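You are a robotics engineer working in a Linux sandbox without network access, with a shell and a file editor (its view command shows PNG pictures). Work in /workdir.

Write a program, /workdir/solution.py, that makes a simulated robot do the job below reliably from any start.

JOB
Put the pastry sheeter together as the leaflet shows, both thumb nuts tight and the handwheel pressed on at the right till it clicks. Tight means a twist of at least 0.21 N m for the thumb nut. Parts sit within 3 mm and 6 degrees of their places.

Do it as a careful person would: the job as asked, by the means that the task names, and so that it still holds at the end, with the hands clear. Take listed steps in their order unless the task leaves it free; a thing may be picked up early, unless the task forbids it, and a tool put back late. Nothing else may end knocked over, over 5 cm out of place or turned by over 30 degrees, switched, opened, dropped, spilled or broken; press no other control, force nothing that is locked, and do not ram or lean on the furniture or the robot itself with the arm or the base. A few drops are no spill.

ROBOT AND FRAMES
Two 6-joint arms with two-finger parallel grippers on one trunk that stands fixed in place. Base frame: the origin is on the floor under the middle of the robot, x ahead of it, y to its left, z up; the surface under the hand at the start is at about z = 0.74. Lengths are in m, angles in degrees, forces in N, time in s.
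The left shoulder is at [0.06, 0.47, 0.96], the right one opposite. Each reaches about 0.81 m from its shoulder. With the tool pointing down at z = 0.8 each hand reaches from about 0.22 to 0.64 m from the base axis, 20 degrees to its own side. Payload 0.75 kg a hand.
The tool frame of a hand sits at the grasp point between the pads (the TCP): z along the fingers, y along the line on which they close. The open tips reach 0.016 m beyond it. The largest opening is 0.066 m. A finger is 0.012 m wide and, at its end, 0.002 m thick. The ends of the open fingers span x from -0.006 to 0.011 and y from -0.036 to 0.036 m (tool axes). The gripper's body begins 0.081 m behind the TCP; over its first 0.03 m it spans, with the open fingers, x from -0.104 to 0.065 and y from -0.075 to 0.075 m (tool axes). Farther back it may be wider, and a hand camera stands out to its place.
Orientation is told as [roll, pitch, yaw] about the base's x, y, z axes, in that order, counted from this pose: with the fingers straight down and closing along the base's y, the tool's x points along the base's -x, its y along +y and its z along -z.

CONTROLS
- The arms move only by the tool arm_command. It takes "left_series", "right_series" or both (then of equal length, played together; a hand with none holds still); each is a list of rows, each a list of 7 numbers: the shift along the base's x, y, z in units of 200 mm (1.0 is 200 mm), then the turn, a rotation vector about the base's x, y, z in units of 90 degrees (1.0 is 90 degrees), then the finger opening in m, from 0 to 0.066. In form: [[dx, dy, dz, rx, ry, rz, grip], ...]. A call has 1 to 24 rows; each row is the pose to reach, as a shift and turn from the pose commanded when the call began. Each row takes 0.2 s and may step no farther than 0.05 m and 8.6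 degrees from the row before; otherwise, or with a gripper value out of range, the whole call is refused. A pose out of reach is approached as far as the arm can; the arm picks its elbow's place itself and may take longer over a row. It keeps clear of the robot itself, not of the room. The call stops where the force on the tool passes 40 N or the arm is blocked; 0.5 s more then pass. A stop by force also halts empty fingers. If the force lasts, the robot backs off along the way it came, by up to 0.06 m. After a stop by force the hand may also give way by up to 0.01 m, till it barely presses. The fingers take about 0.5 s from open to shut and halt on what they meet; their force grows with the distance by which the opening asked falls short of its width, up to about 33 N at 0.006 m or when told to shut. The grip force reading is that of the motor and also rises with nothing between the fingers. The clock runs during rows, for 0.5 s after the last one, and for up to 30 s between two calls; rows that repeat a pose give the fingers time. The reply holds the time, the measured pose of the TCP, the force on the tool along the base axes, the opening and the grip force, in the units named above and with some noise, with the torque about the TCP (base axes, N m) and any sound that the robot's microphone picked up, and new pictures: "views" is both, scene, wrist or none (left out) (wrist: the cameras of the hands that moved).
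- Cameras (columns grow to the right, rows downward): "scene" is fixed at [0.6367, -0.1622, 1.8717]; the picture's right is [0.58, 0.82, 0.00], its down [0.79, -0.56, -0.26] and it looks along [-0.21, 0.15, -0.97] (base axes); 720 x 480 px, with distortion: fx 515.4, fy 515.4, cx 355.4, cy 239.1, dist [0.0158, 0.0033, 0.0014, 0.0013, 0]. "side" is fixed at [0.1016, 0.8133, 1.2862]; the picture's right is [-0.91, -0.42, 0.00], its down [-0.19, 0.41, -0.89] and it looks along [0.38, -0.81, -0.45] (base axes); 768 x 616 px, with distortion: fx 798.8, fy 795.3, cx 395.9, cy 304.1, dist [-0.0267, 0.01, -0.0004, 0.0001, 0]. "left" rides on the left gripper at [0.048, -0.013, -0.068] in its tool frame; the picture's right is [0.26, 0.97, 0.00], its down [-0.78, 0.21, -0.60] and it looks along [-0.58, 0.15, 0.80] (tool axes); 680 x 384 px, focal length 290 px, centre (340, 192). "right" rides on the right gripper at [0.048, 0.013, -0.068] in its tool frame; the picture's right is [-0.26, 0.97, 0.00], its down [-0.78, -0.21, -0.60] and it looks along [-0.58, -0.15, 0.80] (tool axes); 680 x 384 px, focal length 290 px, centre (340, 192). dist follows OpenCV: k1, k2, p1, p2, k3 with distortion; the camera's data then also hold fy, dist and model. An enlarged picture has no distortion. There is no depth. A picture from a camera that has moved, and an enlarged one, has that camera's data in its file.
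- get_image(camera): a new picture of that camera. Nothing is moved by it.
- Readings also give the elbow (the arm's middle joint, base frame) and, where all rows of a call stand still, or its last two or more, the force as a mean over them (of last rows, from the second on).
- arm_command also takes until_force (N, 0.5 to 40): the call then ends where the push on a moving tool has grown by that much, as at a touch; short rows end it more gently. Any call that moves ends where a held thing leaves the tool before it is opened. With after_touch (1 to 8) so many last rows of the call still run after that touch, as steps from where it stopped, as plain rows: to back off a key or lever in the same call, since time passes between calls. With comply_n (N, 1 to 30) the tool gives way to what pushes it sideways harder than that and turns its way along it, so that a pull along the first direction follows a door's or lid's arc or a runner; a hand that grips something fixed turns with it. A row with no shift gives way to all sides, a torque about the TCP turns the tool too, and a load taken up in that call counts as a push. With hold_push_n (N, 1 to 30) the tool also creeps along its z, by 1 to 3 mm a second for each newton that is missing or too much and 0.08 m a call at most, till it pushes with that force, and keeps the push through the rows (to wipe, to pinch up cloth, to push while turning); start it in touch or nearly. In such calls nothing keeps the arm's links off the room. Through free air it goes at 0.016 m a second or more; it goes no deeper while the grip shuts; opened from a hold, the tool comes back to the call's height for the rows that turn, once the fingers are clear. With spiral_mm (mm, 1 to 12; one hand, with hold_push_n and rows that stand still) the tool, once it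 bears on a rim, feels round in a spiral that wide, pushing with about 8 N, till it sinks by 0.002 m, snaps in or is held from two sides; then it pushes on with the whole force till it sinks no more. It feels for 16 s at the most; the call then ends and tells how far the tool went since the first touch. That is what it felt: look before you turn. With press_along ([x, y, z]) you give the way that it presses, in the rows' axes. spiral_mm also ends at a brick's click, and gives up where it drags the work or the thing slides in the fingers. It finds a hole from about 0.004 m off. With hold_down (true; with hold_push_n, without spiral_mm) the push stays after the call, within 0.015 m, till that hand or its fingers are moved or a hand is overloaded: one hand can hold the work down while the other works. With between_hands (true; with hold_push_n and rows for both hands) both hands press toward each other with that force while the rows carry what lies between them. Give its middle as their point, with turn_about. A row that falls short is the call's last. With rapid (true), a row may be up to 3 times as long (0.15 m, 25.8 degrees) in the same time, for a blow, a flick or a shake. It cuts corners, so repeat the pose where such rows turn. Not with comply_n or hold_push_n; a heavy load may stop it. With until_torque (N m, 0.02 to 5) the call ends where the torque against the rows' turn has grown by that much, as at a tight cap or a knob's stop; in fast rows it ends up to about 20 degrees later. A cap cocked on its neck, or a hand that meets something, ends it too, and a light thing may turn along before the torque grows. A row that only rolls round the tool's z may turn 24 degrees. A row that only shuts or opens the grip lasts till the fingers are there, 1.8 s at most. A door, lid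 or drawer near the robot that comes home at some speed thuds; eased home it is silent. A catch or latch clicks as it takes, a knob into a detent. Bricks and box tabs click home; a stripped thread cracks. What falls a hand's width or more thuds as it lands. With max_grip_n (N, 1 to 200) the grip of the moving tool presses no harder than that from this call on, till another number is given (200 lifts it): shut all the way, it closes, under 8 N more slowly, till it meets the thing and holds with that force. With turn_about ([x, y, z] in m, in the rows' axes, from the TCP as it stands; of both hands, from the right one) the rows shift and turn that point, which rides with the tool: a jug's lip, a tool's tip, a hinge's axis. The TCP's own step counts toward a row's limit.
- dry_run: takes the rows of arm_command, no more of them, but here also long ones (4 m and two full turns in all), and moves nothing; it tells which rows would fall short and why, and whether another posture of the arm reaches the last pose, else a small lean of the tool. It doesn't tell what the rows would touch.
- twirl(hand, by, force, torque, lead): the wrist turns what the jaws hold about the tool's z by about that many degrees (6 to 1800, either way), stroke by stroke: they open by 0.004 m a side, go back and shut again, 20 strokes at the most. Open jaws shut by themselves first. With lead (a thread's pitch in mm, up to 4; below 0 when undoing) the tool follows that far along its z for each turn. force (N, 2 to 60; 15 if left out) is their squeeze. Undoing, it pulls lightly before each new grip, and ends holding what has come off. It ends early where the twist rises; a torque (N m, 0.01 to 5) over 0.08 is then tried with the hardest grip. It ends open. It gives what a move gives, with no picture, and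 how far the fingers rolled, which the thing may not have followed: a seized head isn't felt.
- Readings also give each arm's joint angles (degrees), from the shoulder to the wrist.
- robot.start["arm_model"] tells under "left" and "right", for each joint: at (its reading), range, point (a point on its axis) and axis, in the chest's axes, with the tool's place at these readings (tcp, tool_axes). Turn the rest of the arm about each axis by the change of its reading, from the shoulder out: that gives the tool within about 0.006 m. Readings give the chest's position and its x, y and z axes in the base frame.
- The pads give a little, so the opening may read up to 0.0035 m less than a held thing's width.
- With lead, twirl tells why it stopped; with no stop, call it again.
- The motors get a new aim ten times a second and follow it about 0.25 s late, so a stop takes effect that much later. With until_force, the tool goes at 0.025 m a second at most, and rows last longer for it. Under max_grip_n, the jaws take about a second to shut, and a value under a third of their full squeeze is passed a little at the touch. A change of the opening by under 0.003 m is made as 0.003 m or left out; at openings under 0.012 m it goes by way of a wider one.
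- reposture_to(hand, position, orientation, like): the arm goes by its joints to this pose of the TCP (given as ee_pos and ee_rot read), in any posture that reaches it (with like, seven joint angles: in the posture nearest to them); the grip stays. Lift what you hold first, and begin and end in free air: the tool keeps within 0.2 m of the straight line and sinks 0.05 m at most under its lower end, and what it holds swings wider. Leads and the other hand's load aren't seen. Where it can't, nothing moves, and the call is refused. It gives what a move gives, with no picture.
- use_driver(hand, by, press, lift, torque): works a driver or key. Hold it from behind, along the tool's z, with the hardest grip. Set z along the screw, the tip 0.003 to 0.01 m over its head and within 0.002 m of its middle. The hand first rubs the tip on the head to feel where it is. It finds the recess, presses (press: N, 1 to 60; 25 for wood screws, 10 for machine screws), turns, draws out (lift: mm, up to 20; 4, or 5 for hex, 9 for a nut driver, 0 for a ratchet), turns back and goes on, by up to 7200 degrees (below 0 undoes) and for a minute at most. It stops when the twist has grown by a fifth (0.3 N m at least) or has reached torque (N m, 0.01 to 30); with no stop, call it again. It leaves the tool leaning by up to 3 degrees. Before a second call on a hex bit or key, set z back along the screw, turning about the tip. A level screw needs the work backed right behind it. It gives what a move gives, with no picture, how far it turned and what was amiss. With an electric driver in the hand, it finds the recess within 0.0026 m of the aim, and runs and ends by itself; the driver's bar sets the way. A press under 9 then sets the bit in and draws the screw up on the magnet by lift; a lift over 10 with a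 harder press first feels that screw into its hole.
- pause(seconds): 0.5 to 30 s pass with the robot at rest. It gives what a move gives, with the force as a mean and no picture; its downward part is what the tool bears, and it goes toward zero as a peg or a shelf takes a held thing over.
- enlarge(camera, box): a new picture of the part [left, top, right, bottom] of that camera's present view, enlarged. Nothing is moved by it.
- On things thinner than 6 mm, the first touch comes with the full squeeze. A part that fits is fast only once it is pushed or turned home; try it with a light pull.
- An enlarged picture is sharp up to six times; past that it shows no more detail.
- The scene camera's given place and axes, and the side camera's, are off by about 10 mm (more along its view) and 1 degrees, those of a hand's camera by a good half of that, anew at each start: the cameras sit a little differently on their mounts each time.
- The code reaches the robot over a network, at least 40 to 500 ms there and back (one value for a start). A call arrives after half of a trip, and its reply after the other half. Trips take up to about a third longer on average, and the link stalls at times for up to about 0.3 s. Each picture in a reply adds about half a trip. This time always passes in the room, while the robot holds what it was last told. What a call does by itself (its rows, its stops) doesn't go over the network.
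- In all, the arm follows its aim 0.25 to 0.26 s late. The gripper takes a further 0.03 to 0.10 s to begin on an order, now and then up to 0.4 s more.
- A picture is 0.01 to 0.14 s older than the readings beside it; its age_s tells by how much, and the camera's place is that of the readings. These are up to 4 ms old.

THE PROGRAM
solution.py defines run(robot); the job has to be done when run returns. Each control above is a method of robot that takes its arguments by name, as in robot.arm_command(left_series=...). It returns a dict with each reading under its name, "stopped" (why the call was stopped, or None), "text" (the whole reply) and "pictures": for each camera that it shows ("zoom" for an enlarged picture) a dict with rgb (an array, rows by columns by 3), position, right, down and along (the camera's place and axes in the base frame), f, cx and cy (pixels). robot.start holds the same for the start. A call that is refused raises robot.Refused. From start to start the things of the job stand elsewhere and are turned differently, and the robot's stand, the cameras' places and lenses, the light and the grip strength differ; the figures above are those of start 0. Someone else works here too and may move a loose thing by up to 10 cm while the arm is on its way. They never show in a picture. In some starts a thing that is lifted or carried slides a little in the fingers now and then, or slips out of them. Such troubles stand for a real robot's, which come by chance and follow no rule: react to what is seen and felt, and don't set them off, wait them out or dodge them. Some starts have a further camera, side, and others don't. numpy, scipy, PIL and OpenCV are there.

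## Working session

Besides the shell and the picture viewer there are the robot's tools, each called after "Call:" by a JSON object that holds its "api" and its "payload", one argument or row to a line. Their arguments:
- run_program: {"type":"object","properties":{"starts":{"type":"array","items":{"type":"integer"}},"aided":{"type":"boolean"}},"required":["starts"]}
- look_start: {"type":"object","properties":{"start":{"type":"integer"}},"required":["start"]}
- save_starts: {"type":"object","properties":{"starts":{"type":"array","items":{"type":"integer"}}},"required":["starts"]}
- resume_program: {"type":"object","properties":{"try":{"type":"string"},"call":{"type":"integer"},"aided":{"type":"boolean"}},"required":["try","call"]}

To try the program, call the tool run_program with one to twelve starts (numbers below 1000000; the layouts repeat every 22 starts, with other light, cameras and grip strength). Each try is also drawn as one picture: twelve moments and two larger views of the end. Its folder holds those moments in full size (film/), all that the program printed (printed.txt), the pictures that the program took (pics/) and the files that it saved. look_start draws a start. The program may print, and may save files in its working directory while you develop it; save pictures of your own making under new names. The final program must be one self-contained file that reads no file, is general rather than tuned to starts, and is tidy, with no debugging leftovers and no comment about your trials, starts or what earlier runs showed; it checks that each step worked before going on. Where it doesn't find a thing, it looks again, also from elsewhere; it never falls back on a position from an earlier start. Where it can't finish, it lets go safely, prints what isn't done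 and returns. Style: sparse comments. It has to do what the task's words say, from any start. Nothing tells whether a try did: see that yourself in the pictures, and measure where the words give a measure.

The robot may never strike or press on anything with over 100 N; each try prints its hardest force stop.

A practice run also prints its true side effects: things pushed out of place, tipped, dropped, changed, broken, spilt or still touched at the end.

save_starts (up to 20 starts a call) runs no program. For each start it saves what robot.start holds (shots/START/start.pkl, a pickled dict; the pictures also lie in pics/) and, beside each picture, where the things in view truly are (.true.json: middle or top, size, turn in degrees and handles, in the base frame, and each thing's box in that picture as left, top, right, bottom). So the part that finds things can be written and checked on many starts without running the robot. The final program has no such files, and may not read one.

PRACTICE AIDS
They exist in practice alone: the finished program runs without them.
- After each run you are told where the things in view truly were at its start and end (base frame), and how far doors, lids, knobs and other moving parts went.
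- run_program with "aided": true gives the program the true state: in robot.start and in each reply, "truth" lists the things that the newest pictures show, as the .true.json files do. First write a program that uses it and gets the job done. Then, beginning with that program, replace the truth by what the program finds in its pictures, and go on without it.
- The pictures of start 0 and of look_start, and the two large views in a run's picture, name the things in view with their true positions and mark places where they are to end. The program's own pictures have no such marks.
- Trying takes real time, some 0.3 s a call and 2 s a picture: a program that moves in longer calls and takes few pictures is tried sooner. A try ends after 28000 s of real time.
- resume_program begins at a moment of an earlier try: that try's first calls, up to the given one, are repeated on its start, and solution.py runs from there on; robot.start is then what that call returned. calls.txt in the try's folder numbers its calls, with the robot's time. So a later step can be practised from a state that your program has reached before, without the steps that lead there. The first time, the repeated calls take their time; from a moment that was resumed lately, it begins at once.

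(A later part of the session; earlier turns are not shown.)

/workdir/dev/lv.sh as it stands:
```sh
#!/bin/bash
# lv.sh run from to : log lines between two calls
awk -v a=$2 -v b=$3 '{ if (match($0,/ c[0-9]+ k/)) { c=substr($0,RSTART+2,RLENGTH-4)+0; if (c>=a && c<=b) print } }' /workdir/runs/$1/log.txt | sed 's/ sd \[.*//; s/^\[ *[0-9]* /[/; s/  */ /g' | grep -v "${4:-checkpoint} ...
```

```bash
cd /workdir; grep "TROUBLE\|heard: [^s]" runs/046_*/log.txt | sed 's/runs.046_start//; s/.log.txt:\[ *[0-9]* / [/; s/  */ /g' | cut -c1-140
```

```text
1213 [c278 k104] TROUBLE the gap block is no longer where it was
1213 [c329 k118] TROUBLE the left gap block does not enter
1215 [c84 k40] TROUBLE the flour pan has shifted in the fingers
1215 [c422 k162] TROUBLE the dough table has shifted in the fingers
1216 [c114 k51] TROUBLE the flour pan does not sit right
1217 [c246 k95] TROUBLE the gap block is no longer where it was
1217 [c515 k192] TROUBLE the left arm was stopped: stopped in row 8 (left hand): the held thing left the tool; the commanded pose is now the
1217 [c767 k242] TROUBLE the right arm was stopped: stopped in row 5 (right hand): the arm was blocked (hand on something outside); the comm
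1218 [c577 k211] TROUBLE the finger guard does not enter
1218 [c652 k241] TROUBLE the finger guard does not sit right
1224 [c308 k107] TROUBLE the fingers missed the gap block
1224 [c529 k182] TROUBLE the dough table is no longer where it was
1224 [c541 k186] TROUBLE the right arm was stopped: stopped in row 7 (right hand): the held thing left the tool; the commanded pose is now t
1225 [c123 k52] TROUBLE the flour pan does not sit right
1225 [c180 k74] TROUBLE the flour pan does not sit right
1225 [c420 k155] TROUBLE the gap block has shifted in the fingers
1225 [c576 k205] TROUBLE the right arm was stopped: stopped in row 7 (right hand): the held thing left the tool; the commanded pose is now t
1231 [c396 k144] TROUBLE the fingers missed the top block
1231 [c401 k146] TROUBLE the top block is no longer where it was
```

```bash
cd /workdir; X='checkpoint\|sheeter\|pressing\|overview\|above\|sight'; dev/lv.sh 046_start1217 755 780 "$X" 170; echo; dev/lv.sh 046_start1218 535 700 "$X" 130
```

```text
[c755 k239] feel 0.88 n 541 slip 1 [-0.11 -0.04 -0.02 0.06 -0.05 -0.03] sway [0. 0. 0. 0. 0. 0.]
[c758 k240] peck [ 1.15 -13.4 -0.95 -0.24 -0.04 -0.38]
[c759 k240] down 0 [ 1.55 -11.99 -0.52 -0.19 0.07 -1.47]
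[c760 k240] down 5 [ 1.41 -11.79 -0.68 -0.33 0.17 -1.93]
[c761 k240] down 12 [ 1.66 -0.93 -0.32 -0.43 -0.13 -1.19]
[c766 k241] inspect handwheel 0.89 n 682 [ 2.44 -1.56 -1.64 2.68 -0. 0.27]
[c767 k242] ! arm_command stopped in row 5 (right hand): the arm was blocked (hand on something outside); the commanded pose is now the measured one []
[c767 k242] TROUBLE the right arm was stopped: stopped in row 5 (right hand): the arm was blocked (hand on something outside); the commanded pose is now the measured one
[c767 k242] == handwheel
[c772 k243] adrift [ 0.24 -0.29 -0.5 0.56 0.63 1.56]
[c777 k244] press [0. 3. 0.] torque [ 1.21 -0.08 -0.17 0.06 0.1 0. ] lead [ 0.71 -0.06 -0.18 0.04 -0.08 0.07] off [ 0.15 -1.95 -0.43 0.08 0.14 -0.19]
[c778 k244] press [0. 6. 0.] torque [ 2.41 -0.17 -0.35 0.12 0.2 0. ] lead [ 1.14 -0.08 -0.21 0.07 -0.01 0.07] off [ 0.16 -1.85 -0.43 0.08 0.14 -0.19]
[c779 k244] press [0. 9. 0.] torque [ 3.62 -0.25 -0.52 0.18 0.3 0. ] lead [ 1.56 -0.1 -0.22 0.11 0.07 -0.04] off [ 0.16 -1.65 -0.53 0.07 0.24 -0.19]
[c780 k244] press [ 0. 12. 0.] torque [ 4.82 -0.34 -0.69 0.24 0.4 0. ] lead [ 1.98 -0.18 -0.1 0.15 0.15 -0.13] off [ 0.67 -1.36 -0.63 0.07 0.24 -0.19]

[c537 k195] peck [ 1.55 0.56 28.05 0.45 0.14 -0.42]
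[c540 k195] feel 0.88 n 209 slip 1 [-2.28 -0.14 -2.07 0.16 -3.15 0.19] sway [ 0.09 0.2 0.04 -0. -0.05 -0.13]
[c546 k198] feel 0.87 n 225 slip 1 [-0.09 0.1 0.16 -0.06 -0.01 -0.08] sway [ 0.29 0.49 0.09 0.02 -0.23 0.1 ]
[c548 k200] peck [ 0.84 0.62 28.32 0.45 -0.04 -0.17]
[c551 k200] feel 0.81 n 210 slip 1 [-0.1 -0. 0.03 -0.06 -0.14 0.01] sway [ 0. 0.07 0.03 0.01 -0.44 0.22]
[c555 k202] peck [ 1.11 0.78 27.3 0.6 -0.21 -0.2 ]
[c558 k202] feel 0.81 n 200 slip 1 [ 0. 0.02 -0.05 -0.12 -0.11 0.04] sway [-0.25 0.03 0.02 0.01 -0.24 0.13]
[c562 k204] peck [ 1.25 0.34 27.66 0.51 -0.03 -0.41]
[c565 k204] feel 0.83 n 197 slip 1 [-2.3 -0.1 -2.37 0.08 -3.31 0.21] sway [ 0.15 0.04 0.01 0. 0.06 -0.04]
[c570 k207] feel 0.83 n 218 slip 1 [-0.22 -0. 0.17 0.09 -0.01 -0.08] sway [ 0.3 0.51 0.09 0.02 -0.21 0.13]
[c572 k209] peck [ 0.38 1.15 28.23 0.65 -0.13 0.04]
[c575 k209] feel 0.81 n 196 slip 1 [-0.18 -0.08 0.02 0.02 -0.14 0.06] sway [ 0.22 0.08 0.02 0.01 -0.4 0.17]
[c577 k211] TROUBLE the finger guard does not enter
[c577 k211] == finger guard
[c581 k211] feel 0.87 n 216 slip 1 [-0.08 -0.11 -0.07 -0.06 -0.09 0.15] sway [ 0.41 0.03 -0.01 0. -0.02 0.02]
[c582 k214] plan finger guard: right g72 w3 cost 6.5 via 0 [6.5] tilt [42] open 16 rel 8 
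[c587 k215] feel 0.86 n 216 slip 1 [-0.22 0.02 0.07 0.05 -0.12 -0.13] sway [-0.43 0.12 0.06 0.02 -0.57 0.32]
[c590 k217] peck [ 0.65 1.11 28.01 0.34 -0.19 -0.21]
[c593 k217] feel 0.80 n 198 slip 1 [-0.01 0.14 0.03 -0.18 -0.12 0.01] sway [ 0.18 0.13 0.04 0.01 -0.48 0.14]
[c597 k219] peck [ 0.68 0.79 27.43 0.56 -0.21 -0.19]
[c600 k219] feel 0.81 n 193 slip 1 [ 0.02 0.03 -0.04 -0.09 -0.07 -0.08] sway [ 0.09 -0.02 0. 0. -0.31 0.11]
[c605 k222] feel 0.83 n 216 slip 1 [-0.21 -0.11 0.08 0.12 -0.1 0.07] sway [ 0.22 0.25 0.05 0.01 -0.31 0.19]
[c607 k224] peck [ 0.71 1.32 27.55 0.7 -0.22 -0.3 ]
[c610 k224] feel 0.81 n 195 slip 1 [ 0.01 0.06 -0.03 -0.05 -0.08 -0.08] sway [-0.01 -0.14 -0.01 0. -0.38 0.17]
[c614 k226] peck [ 1.44 0.48 30. 0.68 -0.08 -0.35]
[c617 k226] feel 0.80 n 199 slip 1 [-0.13 -0.29 -0.14 0.06 -0.2 0.37] sway [-0.31 0.03 0.02 0. -0.11 0.08]
[c622 k228] peck [ 0.94 1.3 29.54 0.7 -0.06 -0.14]
[c625 k228] feel 0.81 n 199 slip 1 [-0.12 -0.17 -0.08 -0.01 -0.17 0.24] sway [-0.04 0.02 0.01 0. -0.19 0.12]
[c631 k231] feel 0.81 n 217 slip 1 [-0.22 0.06 0.1 -0.05 -0.09 -0.16] sway [-0.02 0.17 0.05 0.02 -0.41 0.34]
[c633 k233] peck [ 0.01 0.82 25.3 0.41 -0.02 0.09]
[c636 k233] feel 0.80 n 187 slip 1 [-0.05 0.06 0. -0.19 -0.09 -0.03] sway [-0.59 0.18 0.06 0.01 -0.13 0.17]
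[c637 k235] down 0 [ 0.07 1.45 13.39 0.78 -0.42 0.21]
[c638 k235] down 5 [-0.38 1.24 7.83 0.46 -0.26 -0.18]
[c643 k236] inspect finger guard 0.68 n 163 [ 1.69 -0.23 3.7 4.97 0.36 -1.02]
[c644 k237] adrift [-0.54 0.06 0.26 0.11 0.13 -0.31]
[c649 k238] inspect finger guard 0.85 n 608 [ 0.47 1.87 13.03 14.11 -0.29 0.16]
[c652 k240] inspect finger guard 0.85 n 1052 [ 0.46 1.87 13.04 14.16 -0.32 0.18]
[c652 k241] TROUBLE the finger guard does not sit right
[c652 k241] == finger guard
[c653 k242] plan finger guard: left g6 w3 cost 3.8 via 0 [0.5, 3.1] tilt [46, 60] open 16 rel 8 
[c657 k242] recheck finger guard 0.88 0.88 n 199 p=[-35.3 1.4 130.2] r=[15.2 0.4 0.1] by [ 0.24 -0.6 0.7 ]
[c659 k243] at grasp [-0.58 -0.17 1.28 0.19 0.04 0.2 ]
[c660 k243] shut 2.0 of 3.1 force 32.8 [ 0.37 -1.43 1.7 -0.11 -0.25 -0.12]
[c663 k243] feel 0.80 n 198 slip 1 [ 0.39 -0.2 0.24 0.16 0.55 0.31] sway [-0.07 -0.14 0.02 0. -0.21 0.07]
[c663 k245] == finger guard
[c664 k246] plan finger guard: left g72 w3 cost 3.1 via 0 [3.1] tilt [60] open 16 rel 8 
[c667 k247] feel 0.90 n 206 slip 1 [ 0.36 -0.06 0.59 -0.02 0.07 -0.05] sway [-0.25 -0.19 0. -0.03 0.02 -0.08]
[c670 k249] peck [ 0.32 0.21 22.04 -0.04 0.2 0.14]
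[c672 k249] feel 0.83 n 183 slip 1 [-0.04 -0. -0.1 -0.07 0.04 -0.05] sway [-0.11 0.04 0.01 -0. -0.02 -0.01]
[c673 k251] down 0 [-0.26 -0.35 6.85 0.02 0.1 0.09]
[c677 k252] inspect finger guard 0.85 n 102 [-0.43 -0.58 0.36 0.59 -0.08 0.2 ]
[c680 k254] inspect finger guard 0.89 n 420 [-0.41 -0.38 0.02 0.05 -0.25 0.29]
[c680 k255] == bridge plate
[c681 k256] plan bridge plate: left g34 w14 cost 5.1 via 0 [0.9, 3.5] tilt [60, 60] open 27 rel 3 
[c683 k256] recheck bridge plate 0.83 0.83 n 309 p=[-75.6 288.4 7.7] r=[-0. -0.3 0.2] by [-0.58 -1.16 -0.07]
[c686 k257] at grasp [-0.41 -0.61 0.39 -0.21 -0.28 -0.15]
[c687 k257] shut 13.6 of 14.0 force 32.5 [-1.58 -0.94 -0.71 -0.5 0.13 -0.14]
[c690 k257] feel 0.76 n 189 slip 1 [ 0.04 -0.31 -0.47 -0.01 -0.01 -0.37] sway [0. 0. 0. 0. 0. 0.]
[c690 k258] == bridge plate
[c691 k259] plan bridge plate: left g54 w14 cost 3.6 via 0 [3.6] tilt [60] open 27 rel 3 
```

```bash
cd /workdir; X='checkpoint\|sheeter\|pressing\|overview\|above\|sight\|at grasp\|=='; dev/lv.sh 046_start1225 60 240 "$X" 130; echo;  dev/lv.sh 046_start1231 385 420 "$X" 130
```

```text
[c60 k17] confirm wooden roller 0.73 0.73 n 445 p=[ 89.2 289.6 22.8] r=[-0. -0. -0.]
[c61 k18] confirm finger guard 0.90 0.90 n 144 p=[-169.8 0.1 22.2] r=[ 0.1 -0. 0. ]
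[c62 k19] confirm handwheel 0.77 0.77 n 433 p=[-148. -189.9 38.1] r=[-0.3 0.3 -0. ]
[c63 k21] examine scene lying [ -12. -240. 8.] [('dough table', 0.77)] p=[ 5.9 -242. -0.3] r=[ 0.1 0.2 86. ]
[c64 k22] examine scene lying [ 80. -376. 8.] [('dough table', 0.72)] p=[ 82.2 -401.4 -0.6] r=[0.5 0.3 7.9]
[c65 k23] examine scene lying [ -70. -384. 8.] [('flour pan', 0.78)] p=[ -69.9 -369.4 0.4] r=[-0.2 -0.2 -1.8]
[c66 k24] examine scene lying [-150. 246. 8.] [('gap block', 0.83)] p=[-148.7 237.9 -0.2] r=[ -0.1 -0.2 120.9]
[c67 k25] examine scene lying [152. 342. 8.] [('gap block', 0.81)] p=[153.3 338.8 -15.2] r=[-0.3 -0.2 97.4]
[c68 k26] examine scene lying [ 8. 450. 8.] [('top block', 0.76)] p=[ 27.4 468.8 -4.6] r=[ -28.1 -111.7 112.2]
[c69 k27] examine scene lying [-216. 330. 8.] [('top block', 0.68)] p=[-208.7 323.6 -0. ] r=[-0.3 0.2 70.2]
[c70 k28] examine scene lying [-118. 150. 8.] [('lower bearing', 0.73), ('thumb nut', 0.49)] p=[-118.8 149.8 -0.3] r=[-0.2 0.1 92.
[c71 k29] examine scene lying [-184. -418. 8.] [('lower bearing', 0.23), ('thumb nut', 0.7)] p=[-182.9 -415.7 -0. ] r=[0.1 0.8 0.2
[c72 k30] examine scene lying [-162. -274. 8.] [('lower bearing', 0.24), ('thumb nut', 0.84)] p=[-161.9 -271.7 -0. ] r=[0.1 0.1 4.
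[c73 k31] examine scene lying [-200. 406. 8.] [('lower bearing', 0.75)] p=[-199.7 404.7 -0.2] r=[ 0.4 -0.1 26. ]
[c74 k32] plan flour pan: right g25 w45 cost 2.1 via 0 [0.2, 1.9] tilt [0, 7] open 58 rel 0 
[c76 k32] recheck flour pan 0.72 0.72 n 251 p=[ -71.6 -368.6 -1.2] r=[ 0.2 -0.2 -1.6] by [-1.66 0.81 -1.6 ]
[c83 k33] shut 44.0 of 44.8 force 32.7 [ 3.65 0.01 1.7 0.1 -0.28 -0.37]
[c85 k33] feel 0.75 n 378 slip 1 [-1.16 0.3 -0.5 -0.68 -0.09 0.05] sway [0. 0. 0. 0. 0. 0.]
[c86 k35] plan flour pan: right g224 w45 cost 2.0 via 0 [2.0] tilt [7] open 58 rel 0 
[c88 k35] adrift [ 0.32 -0.8 1.63 0.08 -1.21 0.08]
[c96 k37] feel 0.93 n 379 slip 1 [-0.43 0.02 -0.05 0.04 -0.14 -0.09] sway [-0.27 -0.64 -0.19 -0.03 -0. 0.05]
[c99 k39] peck [ 0.34 0.34 111.72 -0.15 0.14 0.03]
[c101 k39] feel 0.87 n 380 slip 1 [-0.09 -0.03 0.01 0.01 0.04 0.03] sway [ 0.05 -0.15 -0.01 -0. -0. -0. ]
[c105 k42] feel 0.87 n 378 slip 1 [ 0.04 -0. 0.08 0.03 0.1 -0. ] sway [ 0.03 0. 0.01 0. -0. -0. ]
[c107 k44] peck [ 0.03 -0.23 0.97 -0.29 -0.02 0.04]
[c109 k44] feel 0.85 n 379 slip 1 [-0.01 -0. -0.02 0.03 0.05 0.02] sway [-0. -0. -0. 0. -0. -0.]
[c110 k46] down 0 [-0.16 -0.74 2.01 0.16 -0.38 0.13]
[c111 k46] centre [ 1.27 0.83 2.11 0.27 -0.48 0.13]
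[c112 k46] centre [ 2.86 -0.01 2.52 0.37 -0.58 0.02]
[c117 k47] inspect flour pan 0.93 n 351 [ 2.47 -0.13 3.58 0.42 -7.37 0.05]
[c120 k49] inspect flour pan 0.85 n 839 [ 2.72 -0.19 3.11 0.13 -8.67 0.17]
[c123 k51] inspect flour pan 0.86 n 1399 [ 2.68 -0.18 3.17 0.12 -8.64 0.15]
[c123 k52] TROUBLE the flour pan does not sit right
[c124 k53] plan flour pan: right g199 w3 cost 4.6 via 0 [0.4, 2.4] tilt [31, 31] open 16 rel 0 
[c127 k53] recheck flour pan 0.91 0.91 n 223 p=[ 2.2 -0.4 18.6] r=[-0.1 -7.9 -0.2] by [-0.33 -0.22 0.41]
[c133 k54] shut 1.9 of 2.6 force 32.9 [ 0.46 0.47 1.11 0.09 0.05 -0.11]
[c137 k54] feel 0.66 n 231 slip 1 [-0.46 -0.06 0.73 0.42 -0.12 -0.35] sway [-0.44 0.14 -0.11 0.02 -0.03 -0.13]
[c138 k57] plan flour pan: right g224 w3 cost 2.4 via 0 [2.4] tilt [31] open 16 rel 0 
[c148 k59] feel 0.72 n 248 slip 1 [-0.7 -0.02 0.44 0.01 0.05 -0.03] sway [-0.28 0.17 0.03 0. 0.05 -0.03]
[c151 k61] peck [ -0.61 0.23 111.86 0.05 0.14 0.13]
[c154 k61] feel 0.70 n 239 slip 1 [ 0.19 0.04 -0.11 -0.02 0. -0.05] sway [ 0.23 -0.04 0.16 0.02 -0.02 -0.12]
[c158 k64] feel 0.68 n 230 slip 1 [ 0.06 -0.07 0.02 0.07 0.01 -0.02] sway [-0.61 -0.02 -0.16 0.01 0.01 -0.11]
[c160 k66] peck [ 2.66 2.48 1.96 0.47 -0.42 -0.08]
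[c163 k66] feel 0.67 n 227 slip 1 [ 1.49 0.03 -0.94 0.01 -0.01 0.03] sway [ 0.51 -0.35 0.05 0.01 -0.02 -0.09]
[c164 k68] down 0 [-1.62 -0.73 2.32 -0.16 -0.06 -0.14]
[c165 k68] down 5 [-0.05 0.95 -2.56 0.05 -0.13 -0.19]
[c166 k68] centre [-0.59 0.57 -1.08 0.17 -0.29 -0.19]
[c167 k68] centre [-0.96 -0.03 -0.48 0.17 -0.29 -0.09]
[c172 k69] inspect flour pan 0.93 n 300 [-0.87 1.44 0.98 -0.24 -0.06 -0.25]
[c176 k71] inspect flour pan 0.84 n 658 [-0.6 2.39 0.12 0.05 -0.27 0.03]
[c180 k73] inspect flour pan 0.84 n 1151 [-0.68 2.61 0.15 -0.14 -0.45 -0.14]
[c180 k74] TROUBLE the flour pan does not sit right
[c181 k75] plan flour pan: right g147 w3 cost 8.3 via 0 [0.4, 6.6] tilt [0, 7] open 16 rel 0 
[c186 k75] recheck flour pan 0.94 0.94 n 221 p=[-0.6 3.3 15.1] r=[-0. -0.4 -0. ] by [ 0.06 0.69 -0.06]
[c189 k76] shut 1.9 of 2.6 force 32.8 [ 0.29 -0.61 -0.04 -0.16 0.07 -0.08]
[c192 k76] feel 0.86 n 111 slip 1 [ 0.09 0.14 -0.21 -0.2 0.06 -0.2 ] sway [-0. 0. -0. -0. -0. -0.]
[c193 k79] plan flour pan: right g224 w3 cost 6.6 via 0 [6.6] tilt [7] open 16 rel 0 
[c199 k81] adrift [ 0.05 0.59 -1.16 0.22 0.41 -0.08]
[c201 k81] feel 0.86 n 111 slip 1 [-0. 0.06 -0.08 -0.05 0.01 0.01] sway [-0. -0. -0. 0. -0. 0.]
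[c205 k83] peck [ -0.07 -0.98 113.08 -0.12 -0.03 -0.07]
[c207 k83] feel 0.86 n 111 slip 1 [ 0.01 0. -0.03 -0.03 0. -0.02] sway [-0. -0. -0. 0. 0. -0.]
[c210 k86] feel 0.87 n 111 slip 1 [ 0. -0.05 0.02 0.01 0.02 0. ] sway [ 0.04 0. 0.01 -0. -0. 0.01]
[c211 k88] peck [ 1.03 0.32 0.79 0.12 -0.25 -0.04]
[c213 k88] feel 0.87 n 111 slip 1 [-0. -0.01 0. -0. 0.03 0.02] sway [-0. -0. -0. -0. -0. -0.]
[c214 k90] down 0 [-0.44 -0.01 2.52 -0.15 -0.36 -0.05]
[c215 k90] down 5 [-0.16 0.48 0.61 0.16 -0.55 -0.05]
[c220 k91] inspect flour pan 0.92 n 205 [-0.54 0.14 0.82 0.48 -1.11 0.13]
[c224 k93] inspect flour pan 0.82 n 730 [-0.76 0.07 0.32 -0.17 -0.41 -0.08]
[c225 k95] plan left lower bearing: left g30 w21 cost 3.4 via 0 [1.5, 1.8] tilt [45, 45] open 34 rel 2 
[c227 k95] adrift [ 1.03 -0.09 0.22 -0.59 0.03 1.13]
[c233 k95] recheck lower bearing 0.84 0.84 n 648 p=[-202.2 403.7 -0.6] r=[ 0. -0.2 26.4] by [-2.58 -0.92 -0.33]
[c233 k95] lying 0.84 rank 2.22 vs 2.22 p=[-202.2 403.7 -0.6] r=[ 0. -0.2 26.4]
[c236 k96] shut 20.4 of 20.7 force 33.1 [-1.34 -0.04 1.03 -0.06 -0.1 0.07]
[c239 k96] feel 0.85 n 804 slip 1 [-0.49 0.27 0.34 0.16 -0.41 0.64] sway [0. 0. 0. 0. 0. 0.]
[c240 k98] plan left lower bearing: left g240 w21 cost 1.8 via 0 [1.8] tilt [45] open 34 rel 2 

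[c386 k141] inspect left top block 0.87 n 236 [-0.03 -0.42 -0.42 -0.23 0.02 -0.08]
[c387 k143] plan right top block: right g167 w21 cost 0.5 via 0 [0.0, 0.4] tilt [15, 15] open 34 rel 1 
[c391 k143] recheck top block 0.75 0.75 n 360 p=[ 70.7 -404.8 -0. ] r=[ 0.1 -0.1 0.5] by [-0.55 0.28 -0.04]
[c391 k143] lying 0.75 rank 1.81 vs 1.81 p=[ 70.7 -404.8 -0. ] r=[ 0.1 -0.1 0.5]
[c394 k144] shut 0.0 of 20.7 force 25.3 [ 1.18 0.63 0.81 0.09 -0.06 0.38]
[c396 k144] TROUBLE the fingers missed the top block
[c397 k145] plan right top block: right g166 w21 cost 3.3 via 0 [2.9, 0.4] tilt [15, 15] open 34 rel 1 
[c401 k145] recheck top block 0.16 0.12 n 249 p=[ 71. -411.5 1.3] r=[ 0.4 -1.1 0.5] by [ 0.08 -6.78 1.25]
[c401 k145] lying 0.11 rank 0.25 vs 0.28 p=[ 86.4 -412.9 16.8] r=[ 127.2 0.6 -126.2]
[c401 k145] tumbled 0.27 rank 0.61 vs 0.28 p=[ 57. -399.2 9.8] r=[ 9.3 -104.6 136.4]
[c401 k146] TROUBLE the top block is no longer where it was
[c407 k149] examine scene lying [ 60. -358. 8.] [('top block', 0.77)] p=[ 56.1 -350.5 -0. ] r=[-0.2 -0. -1.7]
[c407 k149] plan right top block: right g167 w21 cost 0.5 via 0 [0.0, 0.4] tilt [15, 15] open 34 rel 1 
[c410 k149] recheck top block 0.77 0.77 n 357 p=[ 56. -350.7 0. ] r=[-0.1 0.1 -1.4] by [-0.11 -0.21 0.07]
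[c410 k149] lying 0.77 rank 1.85 vs 1.85 p=[ 56. -350.7 0. ] r=[-0. 0.1 -1.4]
[c414 k150] shut 19.5 of 20.7 force 33.1 [-0.96 0.03 -0.11 0. -0.01 0.08]
[c417 k150] feel 0.81 n 532 slip 1 [ 0.32 0.12 0.06 -0.22 0.01 -0.05] sway [0. 0. 0. 0. 0. 0.]
[c418 k152] plan right top block: right g384 w21 cost 0.4 via 0 [0.4] tilt [15] open 34 rel 1 
```

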